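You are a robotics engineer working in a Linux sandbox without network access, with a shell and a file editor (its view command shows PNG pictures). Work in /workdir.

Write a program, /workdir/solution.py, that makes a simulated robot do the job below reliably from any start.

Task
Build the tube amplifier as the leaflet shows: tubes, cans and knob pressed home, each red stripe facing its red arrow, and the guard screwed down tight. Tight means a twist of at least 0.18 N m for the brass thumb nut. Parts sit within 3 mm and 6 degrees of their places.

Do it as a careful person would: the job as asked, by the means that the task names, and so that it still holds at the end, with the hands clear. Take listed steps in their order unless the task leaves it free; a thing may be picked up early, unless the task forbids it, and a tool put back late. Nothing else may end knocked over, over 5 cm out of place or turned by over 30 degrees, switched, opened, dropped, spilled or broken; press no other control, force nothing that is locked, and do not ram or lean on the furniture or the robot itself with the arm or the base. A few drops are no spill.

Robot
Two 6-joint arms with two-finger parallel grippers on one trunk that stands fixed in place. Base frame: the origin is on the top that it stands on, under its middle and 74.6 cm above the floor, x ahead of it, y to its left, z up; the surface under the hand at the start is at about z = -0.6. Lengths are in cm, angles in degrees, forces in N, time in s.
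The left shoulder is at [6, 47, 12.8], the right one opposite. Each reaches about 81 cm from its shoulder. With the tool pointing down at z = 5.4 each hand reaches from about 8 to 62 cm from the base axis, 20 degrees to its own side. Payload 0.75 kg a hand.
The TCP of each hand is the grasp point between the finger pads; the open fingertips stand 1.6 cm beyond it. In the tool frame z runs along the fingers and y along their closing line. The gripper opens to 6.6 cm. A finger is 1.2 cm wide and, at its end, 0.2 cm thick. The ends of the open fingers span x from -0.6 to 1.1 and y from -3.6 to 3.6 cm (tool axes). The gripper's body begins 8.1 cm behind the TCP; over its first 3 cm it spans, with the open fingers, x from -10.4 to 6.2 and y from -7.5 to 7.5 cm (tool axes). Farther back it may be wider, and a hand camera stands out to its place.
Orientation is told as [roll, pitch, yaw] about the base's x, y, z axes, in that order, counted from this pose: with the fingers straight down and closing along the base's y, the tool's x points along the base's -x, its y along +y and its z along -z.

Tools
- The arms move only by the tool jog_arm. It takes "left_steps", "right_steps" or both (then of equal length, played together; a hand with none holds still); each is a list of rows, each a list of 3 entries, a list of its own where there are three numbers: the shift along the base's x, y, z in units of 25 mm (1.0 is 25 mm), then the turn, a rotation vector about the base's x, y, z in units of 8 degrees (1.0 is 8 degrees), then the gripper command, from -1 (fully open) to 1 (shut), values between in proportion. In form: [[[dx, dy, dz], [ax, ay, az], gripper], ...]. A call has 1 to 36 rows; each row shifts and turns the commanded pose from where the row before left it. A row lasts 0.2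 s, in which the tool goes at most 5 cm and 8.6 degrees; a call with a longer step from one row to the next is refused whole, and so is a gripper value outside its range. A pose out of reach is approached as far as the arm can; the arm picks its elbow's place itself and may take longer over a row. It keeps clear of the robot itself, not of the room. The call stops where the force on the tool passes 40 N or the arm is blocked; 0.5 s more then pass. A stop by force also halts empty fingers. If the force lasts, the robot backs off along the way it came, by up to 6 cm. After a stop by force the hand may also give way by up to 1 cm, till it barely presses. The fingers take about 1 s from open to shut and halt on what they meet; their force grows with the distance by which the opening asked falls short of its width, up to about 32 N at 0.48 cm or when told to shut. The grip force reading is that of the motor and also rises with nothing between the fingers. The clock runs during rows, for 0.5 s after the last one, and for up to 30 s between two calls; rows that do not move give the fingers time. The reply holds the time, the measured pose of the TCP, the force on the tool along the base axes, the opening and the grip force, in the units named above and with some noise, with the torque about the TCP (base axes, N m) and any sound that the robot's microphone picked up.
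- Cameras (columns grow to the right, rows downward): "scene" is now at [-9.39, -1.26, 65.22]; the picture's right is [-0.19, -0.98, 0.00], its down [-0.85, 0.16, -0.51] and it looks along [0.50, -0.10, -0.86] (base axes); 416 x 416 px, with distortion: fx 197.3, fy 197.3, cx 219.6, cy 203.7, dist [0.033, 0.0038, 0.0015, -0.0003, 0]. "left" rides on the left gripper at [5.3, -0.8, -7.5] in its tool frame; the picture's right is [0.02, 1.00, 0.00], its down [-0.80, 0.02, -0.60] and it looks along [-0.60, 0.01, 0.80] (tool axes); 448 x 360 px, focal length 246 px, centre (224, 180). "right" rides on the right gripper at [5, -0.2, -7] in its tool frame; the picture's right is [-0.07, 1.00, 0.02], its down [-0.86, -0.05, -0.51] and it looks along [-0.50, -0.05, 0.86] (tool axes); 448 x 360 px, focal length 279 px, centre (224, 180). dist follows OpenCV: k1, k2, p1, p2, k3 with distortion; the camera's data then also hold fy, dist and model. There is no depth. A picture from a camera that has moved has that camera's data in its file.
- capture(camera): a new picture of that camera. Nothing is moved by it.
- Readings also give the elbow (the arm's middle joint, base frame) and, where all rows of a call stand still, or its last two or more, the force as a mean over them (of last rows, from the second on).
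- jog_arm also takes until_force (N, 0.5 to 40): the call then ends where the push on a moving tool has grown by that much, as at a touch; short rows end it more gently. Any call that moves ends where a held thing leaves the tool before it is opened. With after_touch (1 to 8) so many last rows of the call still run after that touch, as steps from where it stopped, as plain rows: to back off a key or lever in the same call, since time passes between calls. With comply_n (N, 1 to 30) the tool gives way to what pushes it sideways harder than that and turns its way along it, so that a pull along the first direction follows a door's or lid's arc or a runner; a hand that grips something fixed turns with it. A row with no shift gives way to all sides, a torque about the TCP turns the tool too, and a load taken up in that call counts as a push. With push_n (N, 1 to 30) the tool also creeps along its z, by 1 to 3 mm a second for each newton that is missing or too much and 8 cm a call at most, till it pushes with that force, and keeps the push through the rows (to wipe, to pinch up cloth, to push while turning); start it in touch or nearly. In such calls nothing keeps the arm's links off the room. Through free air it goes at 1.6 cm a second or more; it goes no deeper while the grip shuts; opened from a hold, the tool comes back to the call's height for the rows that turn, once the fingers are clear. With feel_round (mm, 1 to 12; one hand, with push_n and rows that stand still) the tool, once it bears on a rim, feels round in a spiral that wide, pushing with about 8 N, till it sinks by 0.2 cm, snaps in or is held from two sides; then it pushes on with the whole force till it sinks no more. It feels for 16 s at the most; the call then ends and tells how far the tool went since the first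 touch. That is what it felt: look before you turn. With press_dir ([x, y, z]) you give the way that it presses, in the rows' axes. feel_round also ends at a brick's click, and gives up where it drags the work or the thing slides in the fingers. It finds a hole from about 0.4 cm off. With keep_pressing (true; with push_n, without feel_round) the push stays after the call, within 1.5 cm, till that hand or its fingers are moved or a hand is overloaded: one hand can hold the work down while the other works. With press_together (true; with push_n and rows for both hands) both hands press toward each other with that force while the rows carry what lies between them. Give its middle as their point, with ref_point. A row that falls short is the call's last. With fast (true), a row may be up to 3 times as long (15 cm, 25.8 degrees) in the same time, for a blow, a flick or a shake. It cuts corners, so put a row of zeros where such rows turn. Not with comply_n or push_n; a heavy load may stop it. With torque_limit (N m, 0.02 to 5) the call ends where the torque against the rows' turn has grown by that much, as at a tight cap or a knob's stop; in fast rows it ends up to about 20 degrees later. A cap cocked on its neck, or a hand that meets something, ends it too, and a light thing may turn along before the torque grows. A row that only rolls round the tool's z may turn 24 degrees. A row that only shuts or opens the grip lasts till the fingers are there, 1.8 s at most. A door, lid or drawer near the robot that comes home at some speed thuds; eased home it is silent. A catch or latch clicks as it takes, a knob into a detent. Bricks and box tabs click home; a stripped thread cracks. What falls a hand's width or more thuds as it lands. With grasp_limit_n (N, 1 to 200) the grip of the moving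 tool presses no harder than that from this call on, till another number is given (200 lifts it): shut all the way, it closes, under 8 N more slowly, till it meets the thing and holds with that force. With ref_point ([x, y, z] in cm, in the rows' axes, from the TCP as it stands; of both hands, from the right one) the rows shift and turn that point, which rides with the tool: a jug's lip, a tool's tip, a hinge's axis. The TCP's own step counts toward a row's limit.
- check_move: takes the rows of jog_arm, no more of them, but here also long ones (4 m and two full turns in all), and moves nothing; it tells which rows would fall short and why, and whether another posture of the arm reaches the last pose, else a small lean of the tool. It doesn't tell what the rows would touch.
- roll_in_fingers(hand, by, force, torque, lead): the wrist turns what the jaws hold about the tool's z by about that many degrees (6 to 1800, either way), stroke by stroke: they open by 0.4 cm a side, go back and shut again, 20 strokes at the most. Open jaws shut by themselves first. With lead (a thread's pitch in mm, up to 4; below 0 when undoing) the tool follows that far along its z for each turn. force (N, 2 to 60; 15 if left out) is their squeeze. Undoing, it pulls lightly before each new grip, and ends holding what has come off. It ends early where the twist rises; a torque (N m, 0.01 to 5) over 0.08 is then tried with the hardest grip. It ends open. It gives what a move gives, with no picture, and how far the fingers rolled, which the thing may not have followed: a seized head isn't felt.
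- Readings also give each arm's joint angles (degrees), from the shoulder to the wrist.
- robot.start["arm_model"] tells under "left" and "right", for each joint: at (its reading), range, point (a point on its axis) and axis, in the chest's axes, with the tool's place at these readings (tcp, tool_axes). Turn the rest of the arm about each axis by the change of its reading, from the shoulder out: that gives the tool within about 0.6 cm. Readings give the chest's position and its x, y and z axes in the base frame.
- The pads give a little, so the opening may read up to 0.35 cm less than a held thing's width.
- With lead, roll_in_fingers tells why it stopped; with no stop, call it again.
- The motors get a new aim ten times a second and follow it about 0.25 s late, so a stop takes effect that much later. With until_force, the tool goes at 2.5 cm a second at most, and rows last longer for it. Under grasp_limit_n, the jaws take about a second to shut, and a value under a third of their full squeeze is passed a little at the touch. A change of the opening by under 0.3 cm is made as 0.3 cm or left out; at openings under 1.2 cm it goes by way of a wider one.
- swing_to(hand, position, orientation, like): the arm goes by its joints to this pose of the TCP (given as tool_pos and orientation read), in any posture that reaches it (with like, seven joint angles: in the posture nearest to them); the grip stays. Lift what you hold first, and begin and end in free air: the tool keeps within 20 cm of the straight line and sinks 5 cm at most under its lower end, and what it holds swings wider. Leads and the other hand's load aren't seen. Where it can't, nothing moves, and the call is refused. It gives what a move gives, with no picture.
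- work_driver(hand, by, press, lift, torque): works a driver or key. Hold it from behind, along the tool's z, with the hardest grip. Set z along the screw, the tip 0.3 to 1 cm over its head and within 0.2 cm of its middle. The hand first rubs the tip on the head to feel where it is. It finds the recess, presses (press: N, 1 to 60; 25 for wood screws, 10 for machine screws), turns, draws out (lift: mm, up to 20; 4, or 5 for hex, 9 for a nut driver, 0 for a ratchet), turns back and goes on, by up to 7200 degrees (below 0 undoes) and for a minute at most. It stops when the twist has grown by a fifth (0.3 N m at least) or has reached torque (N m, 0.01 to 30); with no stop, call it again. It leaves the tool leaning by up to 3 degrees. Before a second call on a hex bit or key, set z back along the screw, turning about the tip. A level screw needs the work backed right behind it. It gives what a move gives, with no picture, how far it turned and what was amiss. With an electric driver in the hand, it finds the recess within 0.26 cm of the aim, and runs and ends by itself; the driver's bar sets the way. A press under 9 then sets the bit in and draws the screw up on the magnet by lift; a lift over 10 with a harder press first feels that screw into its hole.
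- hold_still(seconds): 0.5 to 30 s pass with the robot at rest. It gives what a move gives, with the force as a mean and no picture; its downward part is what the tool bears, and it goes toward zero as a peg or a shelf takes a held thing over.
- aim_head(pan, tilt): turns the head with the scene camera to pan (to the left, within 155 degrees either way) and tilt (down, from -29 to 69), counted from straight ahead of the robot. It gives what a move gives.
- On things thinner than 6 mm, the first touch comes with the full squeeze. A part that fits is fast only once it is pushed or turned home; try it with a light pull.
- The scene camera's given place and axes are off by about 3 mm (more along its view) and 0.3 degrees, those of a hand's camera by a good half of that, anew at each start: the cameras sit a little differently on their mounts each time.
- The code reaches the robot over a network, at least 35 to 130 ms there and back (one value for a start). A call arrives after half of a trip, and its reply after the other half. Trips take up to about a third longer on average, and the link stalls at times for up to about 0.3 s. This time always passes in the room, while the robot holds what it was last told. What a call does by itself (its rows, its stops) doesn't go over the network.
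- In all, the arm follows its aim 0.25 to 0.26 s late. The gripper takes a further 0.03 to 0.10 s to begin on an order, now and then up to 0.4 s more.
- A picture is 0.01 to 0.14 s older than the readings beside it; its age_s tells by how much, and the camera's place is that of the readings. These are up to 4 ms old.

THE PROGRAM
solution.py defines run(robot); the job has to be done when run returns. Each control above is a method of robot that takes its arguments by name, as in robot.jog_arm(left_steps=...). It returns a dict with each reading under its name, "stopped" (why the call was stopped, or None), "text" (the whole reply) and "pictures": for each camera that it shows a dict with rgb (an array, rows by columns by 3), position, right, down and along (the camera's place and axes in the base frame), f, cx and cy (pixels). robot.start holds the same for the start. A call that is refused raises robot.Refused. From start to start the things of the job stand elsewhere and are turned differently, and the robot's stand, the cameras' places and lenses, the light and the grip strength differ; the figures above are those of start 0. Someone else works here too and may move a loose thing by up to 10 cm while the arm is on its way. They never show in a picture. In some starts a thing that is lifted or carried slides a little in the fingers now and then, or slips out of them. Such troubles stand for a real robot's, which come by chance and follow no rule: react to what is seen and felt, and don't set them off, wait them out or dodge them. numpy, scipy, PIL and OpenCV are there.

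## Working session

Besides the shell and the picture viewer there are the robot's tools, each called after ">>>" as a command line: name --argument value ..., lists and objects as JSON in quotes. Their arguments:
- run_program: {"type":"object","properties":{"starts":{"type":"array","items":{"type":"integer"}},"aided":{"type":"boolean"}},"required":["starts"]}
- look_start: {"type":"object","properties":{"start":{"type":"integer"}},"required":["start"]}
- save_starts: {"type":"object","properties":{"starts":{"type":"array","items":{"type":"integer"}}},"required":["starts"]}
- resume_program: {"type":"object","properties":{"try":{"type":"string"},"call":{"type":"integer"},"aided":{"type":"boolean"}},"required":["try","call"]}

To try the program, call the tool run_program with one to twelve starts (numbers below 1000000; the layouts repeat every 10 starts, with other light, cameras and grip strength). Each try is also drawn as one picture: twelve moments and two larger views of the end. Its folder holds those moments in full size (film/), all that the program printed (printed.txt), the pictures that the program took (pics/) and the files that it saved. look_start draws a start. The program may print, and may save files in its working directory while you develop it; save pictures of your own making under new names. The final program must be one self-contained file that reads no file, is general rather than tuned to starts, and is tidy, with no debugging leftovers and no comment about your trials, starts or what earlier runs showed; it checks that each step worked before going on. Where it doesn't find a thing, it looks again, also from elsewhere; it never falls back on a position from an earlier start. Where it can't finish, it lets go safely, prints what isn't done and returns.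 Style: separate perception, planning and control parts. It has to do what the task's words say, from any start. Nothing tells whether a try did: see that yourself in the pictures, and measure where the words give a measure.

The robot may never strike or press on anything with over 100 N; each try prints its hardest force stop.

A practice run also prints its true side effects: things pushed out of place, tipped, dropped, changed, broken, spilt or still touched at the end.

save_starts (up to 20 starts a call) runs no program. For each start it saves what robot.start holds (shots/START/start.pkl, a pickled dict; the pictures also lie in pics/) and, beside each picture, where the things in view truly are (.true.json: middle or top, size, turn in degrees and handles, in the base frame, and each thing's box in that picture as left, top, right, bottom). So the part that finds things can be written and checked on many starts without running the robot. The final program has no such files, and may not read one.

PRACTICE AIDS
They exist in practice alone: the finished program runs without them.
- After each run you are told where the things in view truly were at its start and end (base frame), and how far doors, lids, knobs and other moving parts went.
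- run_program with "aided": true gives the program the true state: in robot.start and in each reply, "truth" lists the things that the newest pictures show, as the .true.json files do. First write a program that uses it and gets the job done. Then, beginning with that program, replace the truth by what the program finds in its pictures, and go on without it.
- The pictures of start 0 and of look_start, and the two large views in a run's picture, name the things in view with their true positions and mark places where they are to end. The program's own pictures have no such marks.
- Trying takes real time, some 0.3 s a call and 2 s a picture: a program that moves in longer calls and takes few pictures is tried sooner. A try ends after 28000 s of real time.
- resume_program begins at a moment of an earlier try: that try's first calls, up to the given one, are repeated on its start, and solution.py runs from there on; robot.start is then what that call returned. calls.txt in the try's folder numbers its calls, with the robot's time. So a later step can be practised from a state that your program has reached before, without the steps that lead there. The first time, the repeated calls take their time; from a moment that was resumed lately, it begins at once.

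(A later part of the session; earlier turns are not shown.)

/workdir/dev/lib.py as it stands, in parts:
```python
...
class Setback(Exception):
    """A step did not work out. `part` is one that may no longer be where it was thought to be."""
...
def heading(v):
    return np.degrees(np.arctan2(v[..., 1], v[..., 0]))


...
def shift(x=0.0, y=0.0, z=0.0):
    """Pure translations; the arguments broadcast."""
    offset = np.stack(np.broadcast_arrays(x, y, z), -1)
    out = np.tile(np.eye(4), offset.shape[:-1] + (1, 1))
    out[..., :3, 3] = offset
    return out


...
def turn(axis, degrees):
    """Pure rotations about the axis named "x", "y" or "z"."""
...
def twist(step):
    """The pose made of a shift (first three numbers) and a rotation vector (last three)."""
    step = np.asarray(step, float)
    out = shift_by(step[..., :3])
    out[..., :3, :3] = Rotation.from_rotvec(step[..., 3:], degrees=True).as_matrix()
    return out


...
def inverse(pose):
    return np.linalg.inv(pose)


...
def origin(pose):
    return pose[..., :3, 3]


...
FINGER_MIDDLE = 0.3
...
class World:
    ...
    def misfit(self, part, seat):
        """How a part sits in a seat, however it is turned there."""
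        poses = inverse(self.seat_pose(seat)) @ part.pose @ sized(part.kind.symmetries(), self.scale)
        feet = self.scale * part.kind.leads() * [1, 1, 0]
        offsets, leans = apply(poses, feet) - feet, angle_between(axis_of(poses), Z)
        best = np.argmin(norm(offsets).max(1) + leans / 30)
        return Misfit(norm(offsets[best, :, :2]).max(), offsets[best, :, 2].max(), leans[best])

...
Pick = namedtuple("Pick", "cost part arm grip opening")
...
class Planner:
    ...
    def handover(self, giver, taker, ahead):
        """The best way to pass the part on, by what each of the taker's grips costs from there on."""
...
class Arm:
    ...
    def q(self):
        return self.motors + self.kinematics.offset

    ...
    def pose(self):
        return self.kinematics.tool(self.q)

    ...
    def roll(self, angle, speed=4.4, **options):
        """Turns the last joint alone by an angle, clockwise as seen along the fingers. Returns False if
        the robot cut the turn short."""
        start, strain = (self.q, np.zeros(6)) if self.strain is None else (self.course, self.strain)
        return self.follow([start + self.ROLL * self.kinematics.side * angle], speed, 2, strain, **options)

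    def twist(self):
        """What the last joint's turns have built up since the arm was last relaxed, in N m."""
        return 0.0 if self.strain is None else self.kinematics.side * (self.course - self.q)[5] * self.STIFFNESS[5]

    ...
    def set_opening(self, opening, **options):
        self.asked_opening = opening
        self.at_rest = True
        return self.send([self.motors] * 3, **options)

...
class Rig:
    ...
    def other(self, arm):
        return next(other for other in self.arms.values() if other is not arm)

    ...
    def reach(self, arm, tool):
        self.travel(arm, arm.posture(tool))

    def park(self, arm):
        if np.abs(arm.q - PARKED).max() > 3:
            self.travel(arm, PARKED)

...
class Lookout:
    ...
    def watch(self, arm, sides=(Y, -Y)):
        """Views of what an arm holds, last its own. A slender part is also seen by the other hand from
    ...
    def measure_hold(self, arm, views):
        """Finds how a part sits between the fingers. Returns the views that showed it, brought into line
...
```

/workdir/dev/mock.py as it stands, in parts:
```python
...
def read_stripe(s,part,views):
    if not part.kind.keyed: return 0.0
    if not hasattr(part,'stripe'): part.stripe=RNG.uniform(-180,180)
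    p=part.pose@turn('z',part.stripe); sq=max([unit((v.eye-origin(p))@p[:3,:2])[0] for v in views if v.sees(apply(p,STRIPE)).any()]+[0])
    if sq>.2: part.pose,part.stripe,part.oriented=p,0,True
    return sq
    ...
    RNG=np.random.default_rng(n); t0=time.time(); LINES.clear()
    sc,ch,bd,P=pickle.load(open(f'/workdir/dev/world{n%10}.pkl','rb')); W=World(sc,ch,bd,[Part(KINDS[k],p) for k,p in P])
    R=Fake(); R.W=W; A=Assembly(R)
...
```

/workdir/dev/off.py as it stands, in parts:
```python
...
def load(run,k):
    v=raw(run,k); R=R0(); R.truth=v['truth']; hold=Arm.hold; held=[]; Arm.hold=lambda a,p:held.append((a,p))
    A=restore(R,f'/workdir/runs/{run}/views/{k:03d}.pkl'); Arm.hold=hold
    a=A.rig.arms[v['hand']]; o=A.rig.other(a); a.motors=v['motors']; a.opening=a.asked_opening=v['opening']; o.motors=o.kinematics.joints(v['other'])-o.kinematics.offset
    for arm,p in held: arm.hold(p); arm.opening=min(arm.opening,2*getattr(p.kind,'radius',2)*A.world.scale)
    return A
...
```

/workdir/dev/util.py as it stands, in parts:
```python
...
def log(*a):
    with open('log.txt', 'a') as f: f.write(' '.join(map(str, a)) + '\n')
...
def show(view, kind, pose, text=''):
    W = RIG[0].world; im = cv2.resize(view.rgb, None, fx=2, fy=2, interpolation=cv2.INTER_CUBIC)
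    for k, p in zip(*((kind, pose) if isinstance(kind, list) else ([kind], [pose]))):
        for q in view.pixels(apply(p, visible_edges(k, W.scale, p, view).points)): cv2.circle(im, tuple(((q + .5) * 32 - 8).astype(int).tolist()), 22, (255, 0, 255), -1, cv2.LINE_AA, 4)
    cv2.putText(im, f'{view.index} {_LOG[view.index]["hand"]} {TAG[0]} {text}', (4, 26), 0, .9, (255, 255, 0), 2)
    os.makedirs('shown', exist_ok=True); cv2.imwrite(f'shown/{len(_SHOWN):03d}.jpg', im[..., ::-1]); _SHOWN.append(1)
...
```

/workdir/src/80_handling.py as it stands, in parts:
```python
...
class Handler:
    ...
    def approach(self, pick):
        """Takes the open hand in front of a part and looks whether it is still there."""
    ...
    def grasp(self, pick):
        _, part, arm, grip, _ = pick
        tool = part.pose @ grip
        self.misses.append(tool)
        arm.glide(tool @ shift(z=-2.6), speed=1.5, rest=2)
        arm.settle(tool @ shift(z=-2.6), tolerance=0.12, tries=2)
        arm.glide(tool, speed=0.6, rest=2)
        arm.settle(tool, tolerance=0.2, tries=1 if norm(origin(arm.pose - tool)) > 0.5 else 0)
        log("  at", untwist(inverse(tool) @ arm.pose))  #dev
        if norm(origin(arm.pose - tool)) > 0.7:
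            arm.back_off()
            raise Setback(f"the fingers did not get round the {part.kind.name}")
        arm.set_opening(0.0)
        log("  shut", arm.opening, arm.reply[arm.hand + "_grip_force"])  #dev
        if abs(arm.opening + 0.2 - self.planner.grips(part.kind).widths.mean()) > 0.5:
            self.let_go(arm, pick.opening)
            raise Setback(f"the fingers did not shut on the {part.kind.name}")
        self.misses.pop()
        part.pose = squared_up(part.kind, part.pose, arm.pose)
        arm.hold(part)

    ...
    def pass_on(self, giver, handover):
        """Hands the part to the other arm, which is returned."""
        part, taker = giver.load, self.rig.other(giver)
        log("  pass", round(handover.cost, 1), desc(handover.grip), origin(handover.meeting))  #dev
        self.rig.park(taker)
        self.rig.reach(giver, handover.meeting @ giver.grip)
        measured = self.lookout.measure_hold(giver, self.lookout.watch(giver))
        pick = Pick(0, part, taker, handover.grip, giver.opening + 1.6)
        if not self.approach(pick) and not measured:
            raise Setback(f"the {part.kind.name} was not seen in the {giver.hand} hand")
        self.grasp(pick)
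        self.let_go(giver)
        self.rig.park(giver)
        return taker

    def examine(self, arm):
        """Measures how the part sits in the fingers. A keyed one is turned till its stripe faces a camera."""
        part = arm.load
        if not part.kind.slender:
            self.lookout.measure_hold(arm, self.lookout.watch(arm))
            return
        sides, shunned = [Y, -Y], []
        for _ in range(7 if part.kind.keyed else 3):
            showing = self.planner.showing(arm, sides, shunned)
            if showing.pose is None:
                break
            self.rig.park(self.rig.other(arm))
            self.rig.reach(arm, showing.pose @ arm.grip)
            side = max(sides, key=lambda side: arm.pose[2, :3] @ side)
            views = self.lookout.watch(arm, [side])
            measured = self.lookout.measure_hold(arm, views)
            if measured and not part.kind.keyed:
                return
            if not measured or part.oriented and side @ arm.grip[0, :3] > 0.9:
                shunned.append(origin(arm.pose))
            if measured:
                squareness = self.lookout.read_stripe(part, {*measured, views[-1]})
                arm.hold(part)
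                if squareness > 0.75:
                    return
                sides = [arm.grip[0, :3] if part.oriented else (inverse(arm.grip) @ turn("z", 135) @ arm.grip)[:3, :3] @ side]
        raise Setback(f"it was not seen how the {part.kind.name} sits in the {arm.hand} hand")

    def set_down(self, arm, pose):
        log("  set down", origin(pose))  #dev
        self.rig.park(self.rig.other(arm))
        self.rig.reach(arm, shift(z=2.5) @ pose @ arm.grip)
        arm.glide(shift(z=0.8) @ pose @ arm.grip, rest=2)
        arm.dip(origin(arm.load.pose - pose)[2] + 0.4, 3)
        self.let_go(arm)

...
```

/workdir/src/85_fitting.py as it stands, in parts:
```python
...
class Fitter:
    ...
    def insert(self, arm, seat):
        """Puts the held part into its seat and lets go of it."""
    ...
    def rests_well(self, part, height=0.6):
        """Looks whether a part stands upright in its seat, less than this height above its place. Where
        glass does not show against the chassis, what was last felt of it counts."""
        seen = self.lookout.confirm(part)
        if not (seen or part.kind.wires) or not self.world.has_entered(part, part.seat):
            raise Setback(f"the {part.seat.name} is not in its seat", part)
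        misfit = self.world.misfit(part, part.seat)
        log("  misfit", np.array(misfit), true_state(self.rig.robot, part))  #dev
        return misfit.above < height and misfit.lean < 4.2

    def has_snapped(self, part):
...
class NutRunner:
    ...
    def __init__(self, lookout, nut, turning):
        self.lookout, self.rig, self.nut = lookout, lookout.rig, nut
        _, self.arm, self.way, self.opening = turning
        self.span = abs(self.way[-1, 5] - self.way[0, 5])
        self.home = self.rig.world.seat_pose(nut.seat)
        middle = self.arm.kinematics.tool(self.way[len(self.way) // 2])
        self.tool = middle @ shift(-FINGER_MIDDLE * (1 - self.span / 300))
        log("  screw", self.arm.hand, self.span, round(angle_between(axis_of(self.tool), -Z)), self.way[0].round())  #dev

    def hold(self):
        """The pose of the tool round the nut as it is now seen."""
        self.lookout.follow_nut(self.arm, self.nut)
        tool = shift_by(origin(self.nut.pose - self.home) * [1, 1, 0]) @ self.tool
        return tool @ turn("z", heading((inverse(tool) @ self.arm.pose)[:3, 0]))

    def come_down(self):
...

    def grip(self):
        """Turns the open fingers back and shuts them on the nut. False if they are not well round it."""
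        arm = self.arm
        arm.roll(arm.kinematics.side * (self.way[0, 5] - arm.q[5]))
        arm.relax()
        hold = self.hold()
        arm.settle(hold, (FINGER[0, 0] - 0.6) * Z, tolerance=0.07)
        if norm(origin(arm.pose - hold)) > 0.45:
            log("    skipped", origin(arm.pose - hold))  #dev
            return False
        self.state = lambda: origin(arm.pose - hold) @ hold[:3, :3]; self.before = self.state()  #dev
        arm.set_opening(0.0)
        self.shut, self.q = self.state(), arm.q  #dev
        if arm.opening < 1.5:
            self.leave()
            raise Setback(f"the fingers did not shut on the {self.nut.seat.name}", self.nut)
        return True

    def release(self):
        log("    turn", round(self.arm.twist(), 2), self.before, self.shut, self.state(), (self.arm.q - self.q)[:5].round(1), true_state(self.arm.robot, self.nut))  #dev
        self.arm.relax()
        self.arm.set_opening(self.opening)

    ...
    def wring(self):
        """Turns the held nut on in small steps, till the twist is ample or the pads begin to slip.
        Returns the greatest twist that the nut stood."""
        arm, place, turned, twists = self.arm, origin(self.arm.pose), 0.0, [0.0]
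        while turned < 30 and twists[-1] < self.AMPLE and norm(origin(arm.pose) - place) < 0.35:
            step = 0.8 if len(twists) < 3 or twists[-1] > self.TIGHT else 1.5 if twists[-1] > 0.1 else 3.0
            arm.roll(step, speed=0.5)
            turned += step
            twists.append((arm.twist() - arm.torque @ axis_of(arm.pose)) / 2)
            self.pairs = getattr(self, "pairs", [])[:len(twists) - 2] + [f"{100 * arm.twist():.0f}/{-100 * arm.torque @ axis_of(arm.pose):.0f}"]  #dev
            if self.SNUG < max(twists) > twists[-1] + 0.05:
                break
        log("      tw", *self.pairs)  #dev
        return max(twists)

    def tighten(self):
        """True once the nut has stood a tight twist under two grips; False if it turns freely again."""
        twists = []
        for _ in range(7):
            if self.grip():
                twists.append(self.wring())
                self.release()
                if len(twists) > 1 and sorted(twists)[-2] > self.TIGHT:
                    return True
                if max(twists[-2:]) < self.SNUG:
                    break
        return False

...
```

```bash
cd /workdir && cat src/52_grasps.py; grep -n "def heading" -A4 src/10_geometry.py
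```

```text
# ======================================================================================
# Planning: how a part gets from where it lies to its seat
# ======================================================================================

def grip_pose(point, lean, reach):
    """The tool in a part's frame, closing along y. It leans from above toward -x, and the
    fingertips reach so far beyond the point."""
    return shift_by(point) @ turn("y", 180 - lean) @ shift(-FINGER_MIDDLE, 0, reach - FINGER[0, 0])


def reach_within(depth, lean):
    """How far fingers that lean may reach if no corner of them is to go deeper than this."""
    return (depth - 0.6 * abs(np.sin(np.radians(lean)))) / np.cos(np.radians(lean))


def grip_styles(kind, scale):
    """Ways to hold a part, apart from its symmetries: tool pose, width, how insecure the hold is,
    and how ill it suits the seating."""
    leans = np.array([-36, -26, -17, -9, 0, 9, 17, 26, 36])
    if kind is GUARD:
        return [(grip_pose([x, 0, 0.25], lean, reach), 2 * scale * GUARD.HALF_WIDTH, cost + (x / 7) ** 2,
                 (lean / 30) ** 2 + (x / 5) ** 2)
                for x in (-8, -4, 0, 4, 8) for lean in leans
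                for reach, cost in ((1.0, 0.0), (reach_within(0.2, lean), 1.5 + abs(lean) / 6))]
    styles = []
    if kind.pins:
        top = max(z1 for z0, _, z1, _, _ in kind.bands() if z1 - z0 > 2)
        styles += [(top - 0.9, lean, 1.0, 0.0, (lean / 18) ** 2) for lean in leans]
        heights = [1.0, top - 0.9]
    elif kind is PILLAR:
        styles += [(9.5, lean, 1.0, 0.0, 1.0) for lean in leans]
        styles += [(height, side * lean, 1.1, 0.0, height / 9) for height in (3.5, 6.5)
                   for side in (-1, 1) for lean in (45, 60, 75)]
        heights = [7.5]
    else:
        middle = kind.length / 2
        styles += [(middle, end + lean, reach_within(scale * middle - 0.35, lean), abs(lean) / 60,
                    np.inf if end else (lean / 18) ** 2) for end in (0, 180) for lean in leans]
        heights = [middle]
    for height, side in itertools.product(heights, (-90, 90)):
        depth = scale * kind.radius_at(height) - 0.3
        styles += [(height, side + lean, reach_within(depth, lean), 0.2 + abs(lean) / 60, np.inf)
                   for lean in (-32, -16, 0, 16, 32)]
        styles += [(height, side, 1.1, 0.0, np.inf), (height, side, 0.3, 1.2, np.inf)]
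    return [(grip_pose(scale * height * Z, lean, reach), 2 * scale * kind.radius_at(height), cost, seating)
            for height, lean, reach, cost, seating in styles]


def shortfall(gaps, least, ample):
    """The cost of gaps: none where they are ample, boundless below the least."""
    return np.where(gaps < least, np.inf, np.clip((ample - gaps) / (ample - least), 0, 1) ** 2)


class Grips:
    """All the ways to hold one kind of part. Arrays have a row for each symmetry and a column
    for each style."""

    def __init__(self, kind, scale):
        body = [solid.scaled(scale) for solid in kind.solids()]
        styles = [style for style in grip_styles(kind, scale) if clearance(carry(style[0], PALM_BALLS), body) > 0.3]
        poses, self.widths, self.costs, self.seating = map(np.array, zip(*styles))
        self.symmetries = sized(kind.symmetries(), scale)
        self.poses = self.symmetries[:, None] @ poses
        self.hand = hand_balls(self.widths.max() + 1.0)
        self.passing = np.array([self.passing_costs(pose).min(0) for pose in poses])

    def passing_costs(self, given):
        """What it costs the other hand to take over with each grip from the given one."""
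        giver = carry(given, self.hand)
        gaps = []
        for poses in self.poses:
            taker = carry(poses, self.hand)
            apart = cdist(taker[..., :3].reshape(-1, 3), giver[:, :3]) - giver[:, 3]
            gaps.append((apart.min(1).reshape(len(poses), -1) - taker[..., 3]).min(1))
        crowding = shortfall(angle_between(axis_of(self.poses), axis_of(given)), 55, 90)
        return 2.0 + self.costs + crowding + 2 * shortfall(np.array(gaps), 0.25, 1.0)


Pick = namedtuple("Pick", "cost part arm grip opening")
Handover = namedtuple("Handover", "cost grip meeting")
Placing = namedtuple("Placing", "cost pose")
Turning = namedtuple("Turning", "cost arm way opening")


def cheapest(options):
    return min(options, key=lambda option: option.cost, default=Placing(np.inf, None))


class Planner:
    """Chooses arms and grips by what they cost on the way to a seat."""

    BACK_OFF = shift(z=-5.5)
    SETTING_DOWN = 2.0
    # the hand's gap and the joints' slack at a seat; the usual ones allow for a grip that turns out otherwise
    USUAL_MARGINS, LEAST_MARGINS = (0.1, 4.0), (-0.15, -1.0)
    # how much wider than a part the fingers come down, how far to its side, and the risk of that
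    APPROACHES = ((2.0, 0.0, 0.0), (1.0, 0.0, 0.5), (0.5, 0.0, 1.5), (1.0, 0.5, 2.0), (1.0, -0.5, 2.0),
                  (0.6, 0.65, 3.0), (0.6, -0.65, 3.0))

    def __init__(self, arms, world):
        self.arms, self.world = arms, world
        self.known_grips = {}
        spins = twist(np.pad(Rotation.random(500, 0).as_rotvec(degrees=True), ((0, 0), (3, 0))))
        self.midair = (shift(*grid([20, 27, 34], [-14, 0, 14], [9, 13, 18, 26]))[:, None] @ spins).reshape(-1, 4, 4)

    def grips(self, kind):
        if kind not in self.known_grips:
            self.known_grips[kind] = Grips(kind, self.world.scale)
        return self.known_grips[kind]

    def way_costs(self, arm, stations, opening, solids, least, ample, slack=1.5):
        """What it costs the arm to pass through tool poses (first axis), by gaps and by joint limits."""
        q = arm.kinematics.joints(np.array(stations))
        costs = (shortfall(arm.kinematics.slack(q).min(0), slack, 14)
                 + shortfall(-np.nan_to_num(np.ptp(q, axis=0)[..., 3]), -70, -25))
        usable = np.isfinite(costs)
        gaps = Space(arm.kinematics, solids, opening).gaps(q[:, usable], ample).min(0)
        costs[usable] += shortfall(gaps, least, ample) + 0.15 * effort(q[0, usable] - PARKED)
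        return costs

    def seating_costs(self, arm, part, seat, grips, gap, slack):
        """What it costs the arm to seat the part when it holds it with each of these grips."""
        tools = self.world.seat_pose(seat) @ grips
        stations = [shift(z=lift) @ tools for lift in np.linspace(0, seat.entry + 1.5, 3)] + [tools @ shift(z=-3)]
        opening = self.grips(part.kind).widths.max() + 0.8
        return 2 * self.way_costs(arm, stations, opening, self.world.obstacles(part), gap, 0.7, slack)

    def prospects(self, part, seat):
        """For each arm and grip, the least cost from holding the part so to having it seated."""
        grips = self.grips(part.kind)
        for margins in (self.USUAL_MARGINS, self.LEAST_MARGINS):
            costs = {arm: grips.seating + self.seating_costs(arm, part, seat, grips.poses, *margins) for arm in self.arms}
            if np.isfinite(list(costs.values())).any():
                break
        for arm in () if part.kind.keyed and part.oriented else self.arms:
            costs[arm][:] = costs[arm].min(0)
        for giver, taker in [self.arms, self.arms[::-1]] * 2:
            ahead = costs[taker].min(0)
            costs[giver] = np.minimum(costs[giver], (grips.passing + ahead).min(1))
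            if part.kind.squat:
                from_above = np.where(np.isfinite(grips.seating), 0, np.inf)
                costs[giver] = np.minimum(costs[giver], from_above + self.SETTING_DOWN + (ahead + grips.costs).min())
        return costs

    def picks(self, part, prospects):
        """Ways to take hold of a part where it rests, the best one first."""
        grips, world = self.grips(part.kind), self.world
        yielding = [other for other in world.parts if other is not part and other.yields]
        firm, soft = world.obstacles(part, *yielding), [solid for other in yielding for solid in world.shape_of(other)]
        picks = []
        for (room, aside, risk), arm in itertools.product(self.APPROACHES, self.arms):
            if cheapest(picks).cost < risk + min(costs.min() for costs in prospects.values()):
                break
            opening, holds = grips.widths.max() + room, grips.poses @ shift(y=aside)
            tools = part.pose @ holds
            stations = np.array([tools, tools @ shift(z=-1.5), tools @ self.BACK_OFF, shift(z=3) @ tools])
            tipping = 4 * np.maximum(np.abs(tools[..., 2, 1]) - 0.13, 0)
            cramped = np.maximum(18.5 - norm((apply(tools, -7 * Z) - arm.kinematics.shoulder)[..., :2]), 0)
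            costs = self.way_costs(arm, stations, opening, firm, -0.12, 0.4)
            costs += prospects[arm] + grips.costs + tipping + 1.5 * cramped + risk
            for index in map(tuple, np.argwhere(costs < costs.min() + 6)):
                balls = carry(stations[:2, *index], hand_balls(opening))
                shut = carry(tools[index], finger_balls(grips.widths.max()))
                brushing = 0.5 - clearance(balls, soft, 0.5).min()
                scraping = 0.15 - min(clearance(balls, firm, 0.15).min(), clearance(shut, firm, 0.15))
                picks.append(Pick(costs[index] + 4 * brushing + 15 * scraping, part, arm, holds[index], opening))
        return sorted(picks, key=lambda pick: pick.cost)

    def seatings(self, arm, seat):
        """The poses in its seat into which the arm can bring what it holds, however it is turned there."""
        part, grips = arm.load, self.grips(arm.load.kind)
        misfits = untwist((inverse(grips.poses) @ arm.grip).reshape(-1, 4, 4)) / [1, 1, 1, 12, 12, 12]
        style = np.argmin(norm(misfits)) % len(grips.costs)
        costs = grips.seating[style] + self.seating_costs(arm, part, seat, grips.symmetries @ arm.grip, *self.LEAST_MARGINS)
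        return [Placing(*entry) for entry in zip(costs, self.world.seat_pose(seat) @ grips.symmetries)]

    def seating(self, arm, seat):
        """The best pose in its seat for what the arm holds. The first one has the stripe at the arrow."""
        return cheapest(self.seatings(arm, seat)[:1 if arm.load.oriented else None])

    def pressing(self, part):
        """The best arm and pose for pressing on a part in its seat. A tube's dome is taken between the
        fingertips; on a flat top their lowest corners bear, on a line through its middle."""
        domed = bool(part.kind.wires)
        top, opening = self.world.scale * (part.kind.length - 0.15 * domed) * Z, 0.8 if domed else 1.3
        holds = np.concatenate([turn("z", np.arange(0, 360, 15)) @ grip_pose(top, lean, 0)
                                @ shift(-0.1 - (0 if domed else 0.5 * np.sign(lean))) for lean in range(-30, 31, 5)])
        stations = [self.world.seat_pose(part.seat) @ holds @ shift(z=-back) for back in (0, 1.5, 3.5)]
        options = []
        for arm in self.arms:
            outward = unit((origin(part.pose) - arm.kinematics.shoulder) * [1, 1, 0])
            costs = (2 * self.way_costs(arm, stations, opening, self.world.obstacles(part), 0.1, 0.7)
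                     + (angle_between(axis_of(stations[0]), -Z) / 18) ** 2 + 0.4 * (stations[0][:, :3, 1] @ outward) ** 2)
            options.append(Pick(costs.min(), part, arm, holds[np.argmin(costs)], opening))
        return cheapest(options)

    def roomier_side(self, arm, tool, offset):
        """The offset or its opposite: the one by which the hand has more room to be moved aside."""
        q = arm.kinematics.joints(shift_by([offset, -offset]) @ tool)
        gaps = Space(arm.kinematics, self.world.obstacles(arm.load), arm.opening).gaps(np.nan_to_num(q), 1.0)
        return (offset, -offset)[np.argmax(np.minimum(gaps, arm.kinematics.slack(q) / 5))]

    def stroke(self, part, arm, q, opening):
        """The longest clockwise turn of the wrist round a part for which there is room and in which the
        pads stay nearly upright: its joint angles on the way."""
        way = np.tile(q, (65, 1))
        way[:, 5] = arm.kinematics.offset[5] + arm.kinematics.side * np.linspace(-160, 160, len(way))
        tools = arm.kinematics.tool(way)
        skew = np.abs(angle_between(tools[:, :3, 1], Z) - 90)
        free = Space(arm.kinematics, self.world.obstacles(part), opening).gaps(way, 0.3) > 0.1
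        free &= (skew < max(5, 0.45 * skew.max())) & (np.arange(len(way)) < 60)
        runs = np.split(np.arange(len(way)), np.flatnonzero(~free))
        return way[max((run[free[run]] for run in runs), key=len)[-55:]]

    def turning(self, part):
        """The arm and grip, as upright as can be, with which the wrist turns a part in its seat."""
        opening, top = self.grips(part.kind).widths.max() + 0.9, self.world.scale * part.kind.length
        places = shift(*grid([0, -0.2, 0.2], [0, -0.2, 0.2], [0, 0.8])) @ self.world.seat_pose(part.seat)
        for lean in np.arange(0, 25, 1.5):
            depth = 1.0 - 0.012 * lean
            holds = (shift(z=top - depth / 2) @ turn("z", np.arange(0, 360, 15)) @ turn("y", 180 - lean)
                     @ shift(z=depth / 2 - FINGER[0, 0]))
            options = []
            for arm in self.arms:
                q = arm.kinematics.joints(places[:, None] @ holds)
                slack = arm.kinematics.slack(q * (1 - Arm.ROLL)).min(0)
                way = self.stroke(part, arm, q[0, np.argmax(slack)], opening) if slack.max() > -0.3 else []
                if len(way) > 8:
                    options.append(Turning(-slack.max(), arm, way, opening))
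            if options:
                return cheapest(options)
        raise Setback(f"no hand can turn the {part.kind.name}")

    def resting_places(self, arm):
        """Poses on free, level ground at which the arm can leave what it holds, the best one first."""
        part, world = arm.load, self.world
        symmetries = self.grips(part.kind).symmetries
        attitudes = np.concatenate([sized(poses[0], world.scale) @ symmetries for _, poses in part.kind.attitudes()])
        attitude = attitudes[np.argmin(axis_of(attitudes @ arm.grip)[:, 2])]
        body = landmarks(part.kind, world.scale, attitude)
        if part.kind is GUARD:
            attitude = shift(z=-body[:, 2].min()) @ attitude
        spots = free_spots(world, (29, 0), (12, 44), [part], 2.0)
        poses = shift_by(spots)[:, None] @ turn("z", np.arange(0, 360, 30)) @ attitude
        rim = apply(poses @ inverse(attitude), body + unit(body - body[0]))
        level = np.abs(world.ground(rim) - spots[:, None, None, 2]).max(-1) < 0.1
        poses = poses[level]
        room = clearance(carry(poses, world.balls_of(part)), STAND + world.fixtures()[2:] + world.shapes(part), 4.0)
        stations = [poses @ arm.grip, poses @ arm.grip @ self.BACK_OFF]
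        costs = (3 * shortfall(room, 0.5, 4.0)
                 + self.way_costs(arm, stations, arm.opening + 1.2, world.obstacles(part), -0.9, 0.3)
                 + np.max([norm(origin(poses) - other.kinematics.shoulder) for other in self.arms], 0) / 8)
        return [Placing(costs[k], poses[k]) for k in np.argsort(costs)[:np.isfinite(costs).sum()]]

    def setting_down(self, arm, prospects):
        """The best place to leave the held part for a new grip, by what it costs from there on."""
        part, held_at, options = arm.load, arm.load.pose, []
        for place in self.resting_places(arm):
            if len(options) < 3 and all(norm(origin(place.pose - other.pose)) > 5 for other in options):
                part.pose = place.pose
                options.append(Placing(self.SETTING_DOWN + cheapest(self.picks(part, prospects)).cost, place.pose))
        part.pose = held_at
        return cheapest(options)

    def meeting(self, giver, taker, grip):
        """The cheapest pose of the part, low over the open table, at which both hands can hold it."""
        part = giver.load
        poses = self.midair @ shift_by(-origin(grip))
        costs = origin(poses @ grip)[:, 2] / 12
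        holds = ((giver, giver.grip), (taker, grip))
        for arm, hold in holds:
            q = arm.kinematics.joints(poses @ hold)
            costs += shortfall(arm.kinematics.slack(q), 6, 25) + 0.4 * effort(np.nan_to_num(q - PARKED))
        order = np.argsort(costs)[:min(np.isfinite(costs).sum(), 700)]
        poses, costs = poses[order], costs[order]
        solids = self.world.obstacles(part)
        for arm, hold in holds:
            costs += self.way_costs(arm, [poses @ hold, poses @ hold @ self.BACK_OFF], 5.0, solids, 1.7, 3.0)
        return cheapest(map(Placing, costs + self.holding_costs(giver, poses), poses))

    def holding_costs(self, arm, poses):
        """How ill poses suit the held part, by its room and by what its hand's camera has behind it."""
        part, world = arm.load, self.world
        middles = apply(poses, landmarks(part.kind, world.scale, np.eye(4))[0])
        return (shortfall(clearance(carry(poses, world.balls_of(part)), world.obstacles(part)), 2.0, 3.0)
                + 0.7 * world.clutter(middles, unit(origin(poses @ arm.grip @ arm.mount) - middles)))

    def showing(self, arm, sides, shunned):
        """The best pose, away from the shunned places, in which to show the held part to the other hand's
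        camera. One of the sides, given in the tool's frame, is to face upward before a plain backdrop."""
        part, world = arm.load, self.world
        poses = self.midair @ shift_by(-landmarks(part.kind, world.scale, np.eye(4))[0])
        q = arm.kinematics.joints(poses @ arm.grip)
        watcher = next(other for other in self.arms if other is not arm)
        options = []
        for side in sides:
            ways = (poses @ arm.grip)[:, :3, :3] @ side
            usable = (ways[:, 2] > 0.5) & (arm.kinematics.slack(q) > 5)
            middles, ways, shown = origin(self.midair[usable]), ways[usable], poses[usable]
            costs = (self.way_costs(arm, [shown @ arm.grip], arm.opening, world.obstacles(part), 1.7, 3.0)
                     + self.holding_costs(arm, shown) + 1.5 * world.clutter(middles, ways) + middles[:, 2] / 12
                     + 0.3 * effort(q[usable] - arm.q) - 0.5 * dot(ways, unit(watcher.kinematics.shoulder - middles)))
            costs += sum(3 * np.exp(-(norm(middles - place) / 10) ** 2) for place in shunned)
            options += map(Placing, costs, shown)
        return cheapest(options)

    def handover(self, giver, taker, ahead):
        """The best way to pass the part on, by what each of the taker's grips costs from there on."""
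        grips = self.grips(giver.load.kind)
        costs = (grips.passing_costs(giver.grip) + ahead).ravel()
        options = []
        for index in np.argsort(costs)[:min(np.isfinite(costs).sum(), 40)]:
            grip = grips.poses.reshape(-1, 4, 4)[index]
            extra, meeting = self.meeting(giver, taker, grip)
            if np.isfinite(extra):
                options.append(Handover(costs[index] + 0.3 * extra, grip, meeting))
            if len(options) == 5:
                break
        return cheapest(options)


class HoleSearch:
    """Where to feel for a hole next, counted from where it is thought to be."""

    def __init__(self):
        self.spots = np.column_stack(grid(np.linspace(-0.5, 0.5, 21), np.linspace(-0.5, 0.5, 21), [0.0]))
        self.chances = (1 + (norm(self.spots) / 0.22) ** 2) ** -2
        self.hits = np.exp(-(cdist(self.spots, self.spots) / 0.14) ** 2)

    def next_offset(self):
        return shift_by(self.spots[np.argmax(self.hits @ self.chances)])

    def rule_out(self, touch):
        self.chances *= 1 - 0.9 * np.exp(-(norm((self.spots - touch)[:, :2]) / 0.16) ** 2)
26:def heading(v):
27-    return np.degrees(np.arctan2(v[..., 1], v[..., 0]))
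28-
29-
30-def angle_between(a, b):
```

```bash
cd /workdir && cp -r src /tmp/src_029 && cp -r src dev/src_029 && python3 - <<'EOF'
import sys
sys.path.insert(0,'/workdir/dev'); from ed import *
sub('src/80_handling.py','''        measured = self.lookout.measure_hold(giver, self.lookout.watch(giver))
        pick = Pick(0, part, taker, handover.grip, giver.opening + 1.6)
        if not self.approach(pick) and not measured:
            raise Setback(f"the {part.kind.name} was not seen in the {giver.hand} hand")
''','''        self.lookout.measure_hold(giver, self.lookout.watch(giver))
        pick = Pick(0, part, taker, handover.grip, giver.opening + 1.6)
        self.approach(pick)
''')
cut('src/80_handling.py','    def examine(self, arm):','    def set_down(self','''    def present(self, arm, sides, shunned):
        """Shows the held part to the other hand from one of these sides of the tool, away from the shunned
        places, and measures it. Returns that side and the views, which are none if it did not show."""
        showing = self.planner.showing(arm, sides, shunned)
        if showing.pose is not None:
            self.rig.park(self.rig.other(arm))
            self.rig.reach(arm, showing.pose @ arm.grip)
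        side = max(sides, key=lambda side: arm.pose[2, :3] @ side)
        views = self.lookout.watch(arm, [side])
        measured = self.lookout.measure_hold(arm, views)
        return side, measured and {*measured, views[-1]}

    def find_stripe(self, arm):
        """Turns a keyed part till its stripe faces a camera, and reads it in more than one place."""
        part, sides, shunned, stripes, bearings = arm.load, [Y, -Y], [], [], []
        for _ in range(9):
            side, views = self.present(arm, sides, shunned)
            aimed = part.oriented and side @ arm.grip[0, :3] > 0.9
            square = bool(views) and self.lookout.read_stripe(part, views) > 0.75
            arm.hold(part)
            if aimed or square or not views:
                shunned.append(origin(arm.pose))
            if square:
                stripes.append(arm.grip[0, :3])
            bearings = heading(np.reshape(stripes, (-1, 3)) @ arm.grip[:3, :3].T)
            log("    stripe", square, bearings)  #dev
            if len(bearings) > 2 or len(bearings) == 2 and np.ptp(bearings) < 2.5:
                break
            if part.oriented:
                sides = [arm.grip[0, :3]]
            elif views:
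                sides = [(inverse(arm.grip) @ turn("z", 135) @ arm.grip)[:3, :3] @ side]
        if not stripes:
            raise Setback(f"the stripe of the {part.kind.name} in the {arm.hand} hand was not seen")
        part.pose = part.pose @ turn("z", np.median(bearings))
        arm.hold(part)

    def examine(self, arm):
        """Measures how the part sits in the fingers."""
        if arm.load.kind.keyed:
            self.find_stripe(arm)
        elif arm.load.kind.slender:
            shunned = []
            while len(shunned) < 3 and not self.present(arm, [Y, -Y], shunned)[1]:
                shunned.append(origin(arm.pose))
        else:
            self.lookout.measure_hold(arm, self.lookout.watch(arm))

''')
sub('src/85_fitting.py','''        return misfit.above < height and misfit.lean < 4.2
''','''        return misfit.above < height and misfit.lean < (8 if part.kind.squat else 4.2)
''','''        self.tool = middle @ shift(-FINGER_MIDDLE * (1 - self.span / 300))
''','''        self.tool = middle @ shift(-FINGER_MIDDLE * (1 - self.span / 300))
        self.aside = 0.0     # how far along their closing line the fingers feel the nut from where it is seen
''','''        return tool @ turn("z", heading((inverse(tool) @ self.arm.pose)[:3, 0]))
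''','''        return tool @ turn("z", heading((inverse(tool) @ self.arm.pose)[:3, 0])) @ shift(y=self.aside)
''','''    def grip(self):
        """Turns the open fingers back and shuts them on the nut. False if they are not well round it."""
        arm = self.arm
        arm.roll(arm.kinematics.side * (self.way[0, 5] - arm.q[5]))
''','''    def grip(self, head_start=0.0):
        """Turns the open fingers back, to so many degrees into the stroke, and shuts them on the nut.
        False if they are not well round it."""
        arm = self.arm
        arm.roll(arm.kinematics.side * (self.way[0, 5] - arm.q[5]) + head_start)
''','''        arm.set_opening(0.0)
        self.shut, self.q''','''        before = arm.pose
        arm.set_opening(0.0)
        self.aside = np.clip(self.aside + 0.7 * origin(inverse(before) @ arm.pose)[1], -0.35, 0.35)
        self.shut, self.q''','''            if self.SNUG < max(twists) > twists[-1] + 0.05:
''','''            if self.TIGHT < max(twists) > twists[-1] + 0.05:
''','''        """True once the nut has stood a tight twist under two grips; False if it turns freely again."""
        twists = []
        for _ in range(7):
            if self.grip():
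''','''        """True once the nut has stood a tight twist under two grips; False if it turns freely again.
        After a grip that slipped, the next one takes the nut a little farther round."""
        twists = []
        for _ in range(7):
            if self.grip(7 * np.less(twists, self.TIGHT).sum() % (self.span - 30)):
''','''log("    turn", round(self.arm.twist(), 2),''','''log("    turn", round(self.arm.twist(), 2), "aside", round(self.aside, 2),''')
EOF
grep -n "squat\|slender\|keyed" src/24_kit.py; cat dev/tw.py | head -30; ./build.sh dev/util.py dev/e13.py && time python3 dev/mock.py 4 2>&1 | tail -15
```

```text
133:    def __init__(self, name, profile, plainness, rests, pins=None, wires=None, bore=None, keyed=False):
134:        self.name, self.profile, self.keyed = name, profile, keyed
140:        self.squat = self.length < 2 * self.radius
141:        self.slender = not self.squat
217:    pins = wires = keyed = squat = slender = None
261:                     0.3, (1, 0.8, 0), pins=Pins(0.8, 0.9), wires=2.6, keyed=True)
import glob,re,sys
for f in sorted(glob.glob(f'/workdir/runs/{sys.argv[1]}_*/log.txt')):
    out=[];tw=None;n=0
    for l in open(f):
        if l.startswith('  screw '): out.append('\n '+f.split('/')[3][-2:]+' '+' '.join(l.split()[1:4])); n=0
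        if l.startswith('      tw'):
            p=[tuple(map(int,x.split('/'))) for x in l.split()[1:]]; b=max(p,key=sum); tw=f'{b[0]}/{b[1]}'
        if l.startswith('    turn'):
            y=re.search(r' y(-?\d+)',l); y=y and y[1]; n+=1
            if tw: out.append(f'({last}) '*(not was)+f'{tw}>{y}')
            was=tw; last=f'{n}:{y}'; tw=None
        if l.startswith('  screwed'): out.append(l.split()[1])
        if 'skipped' in l: out.append('s')
    print(*out,end='')
print()
4: caP5.6H.H... caP6.6H.H... laP5.2H.H.... laP5.3H.H...... smP5.4H.H... smP5.6H.H... knP0.5... piP1.4.. piP0.8.. guP1.7.. thP3.0DP1.0..S['left', '270.0', '0'] thP2.6..S['left', '75.0', '7'] | 1219 1967 cpu 105
real	1m46.794s
user	1m45.767s
sys	0m0.194s
```

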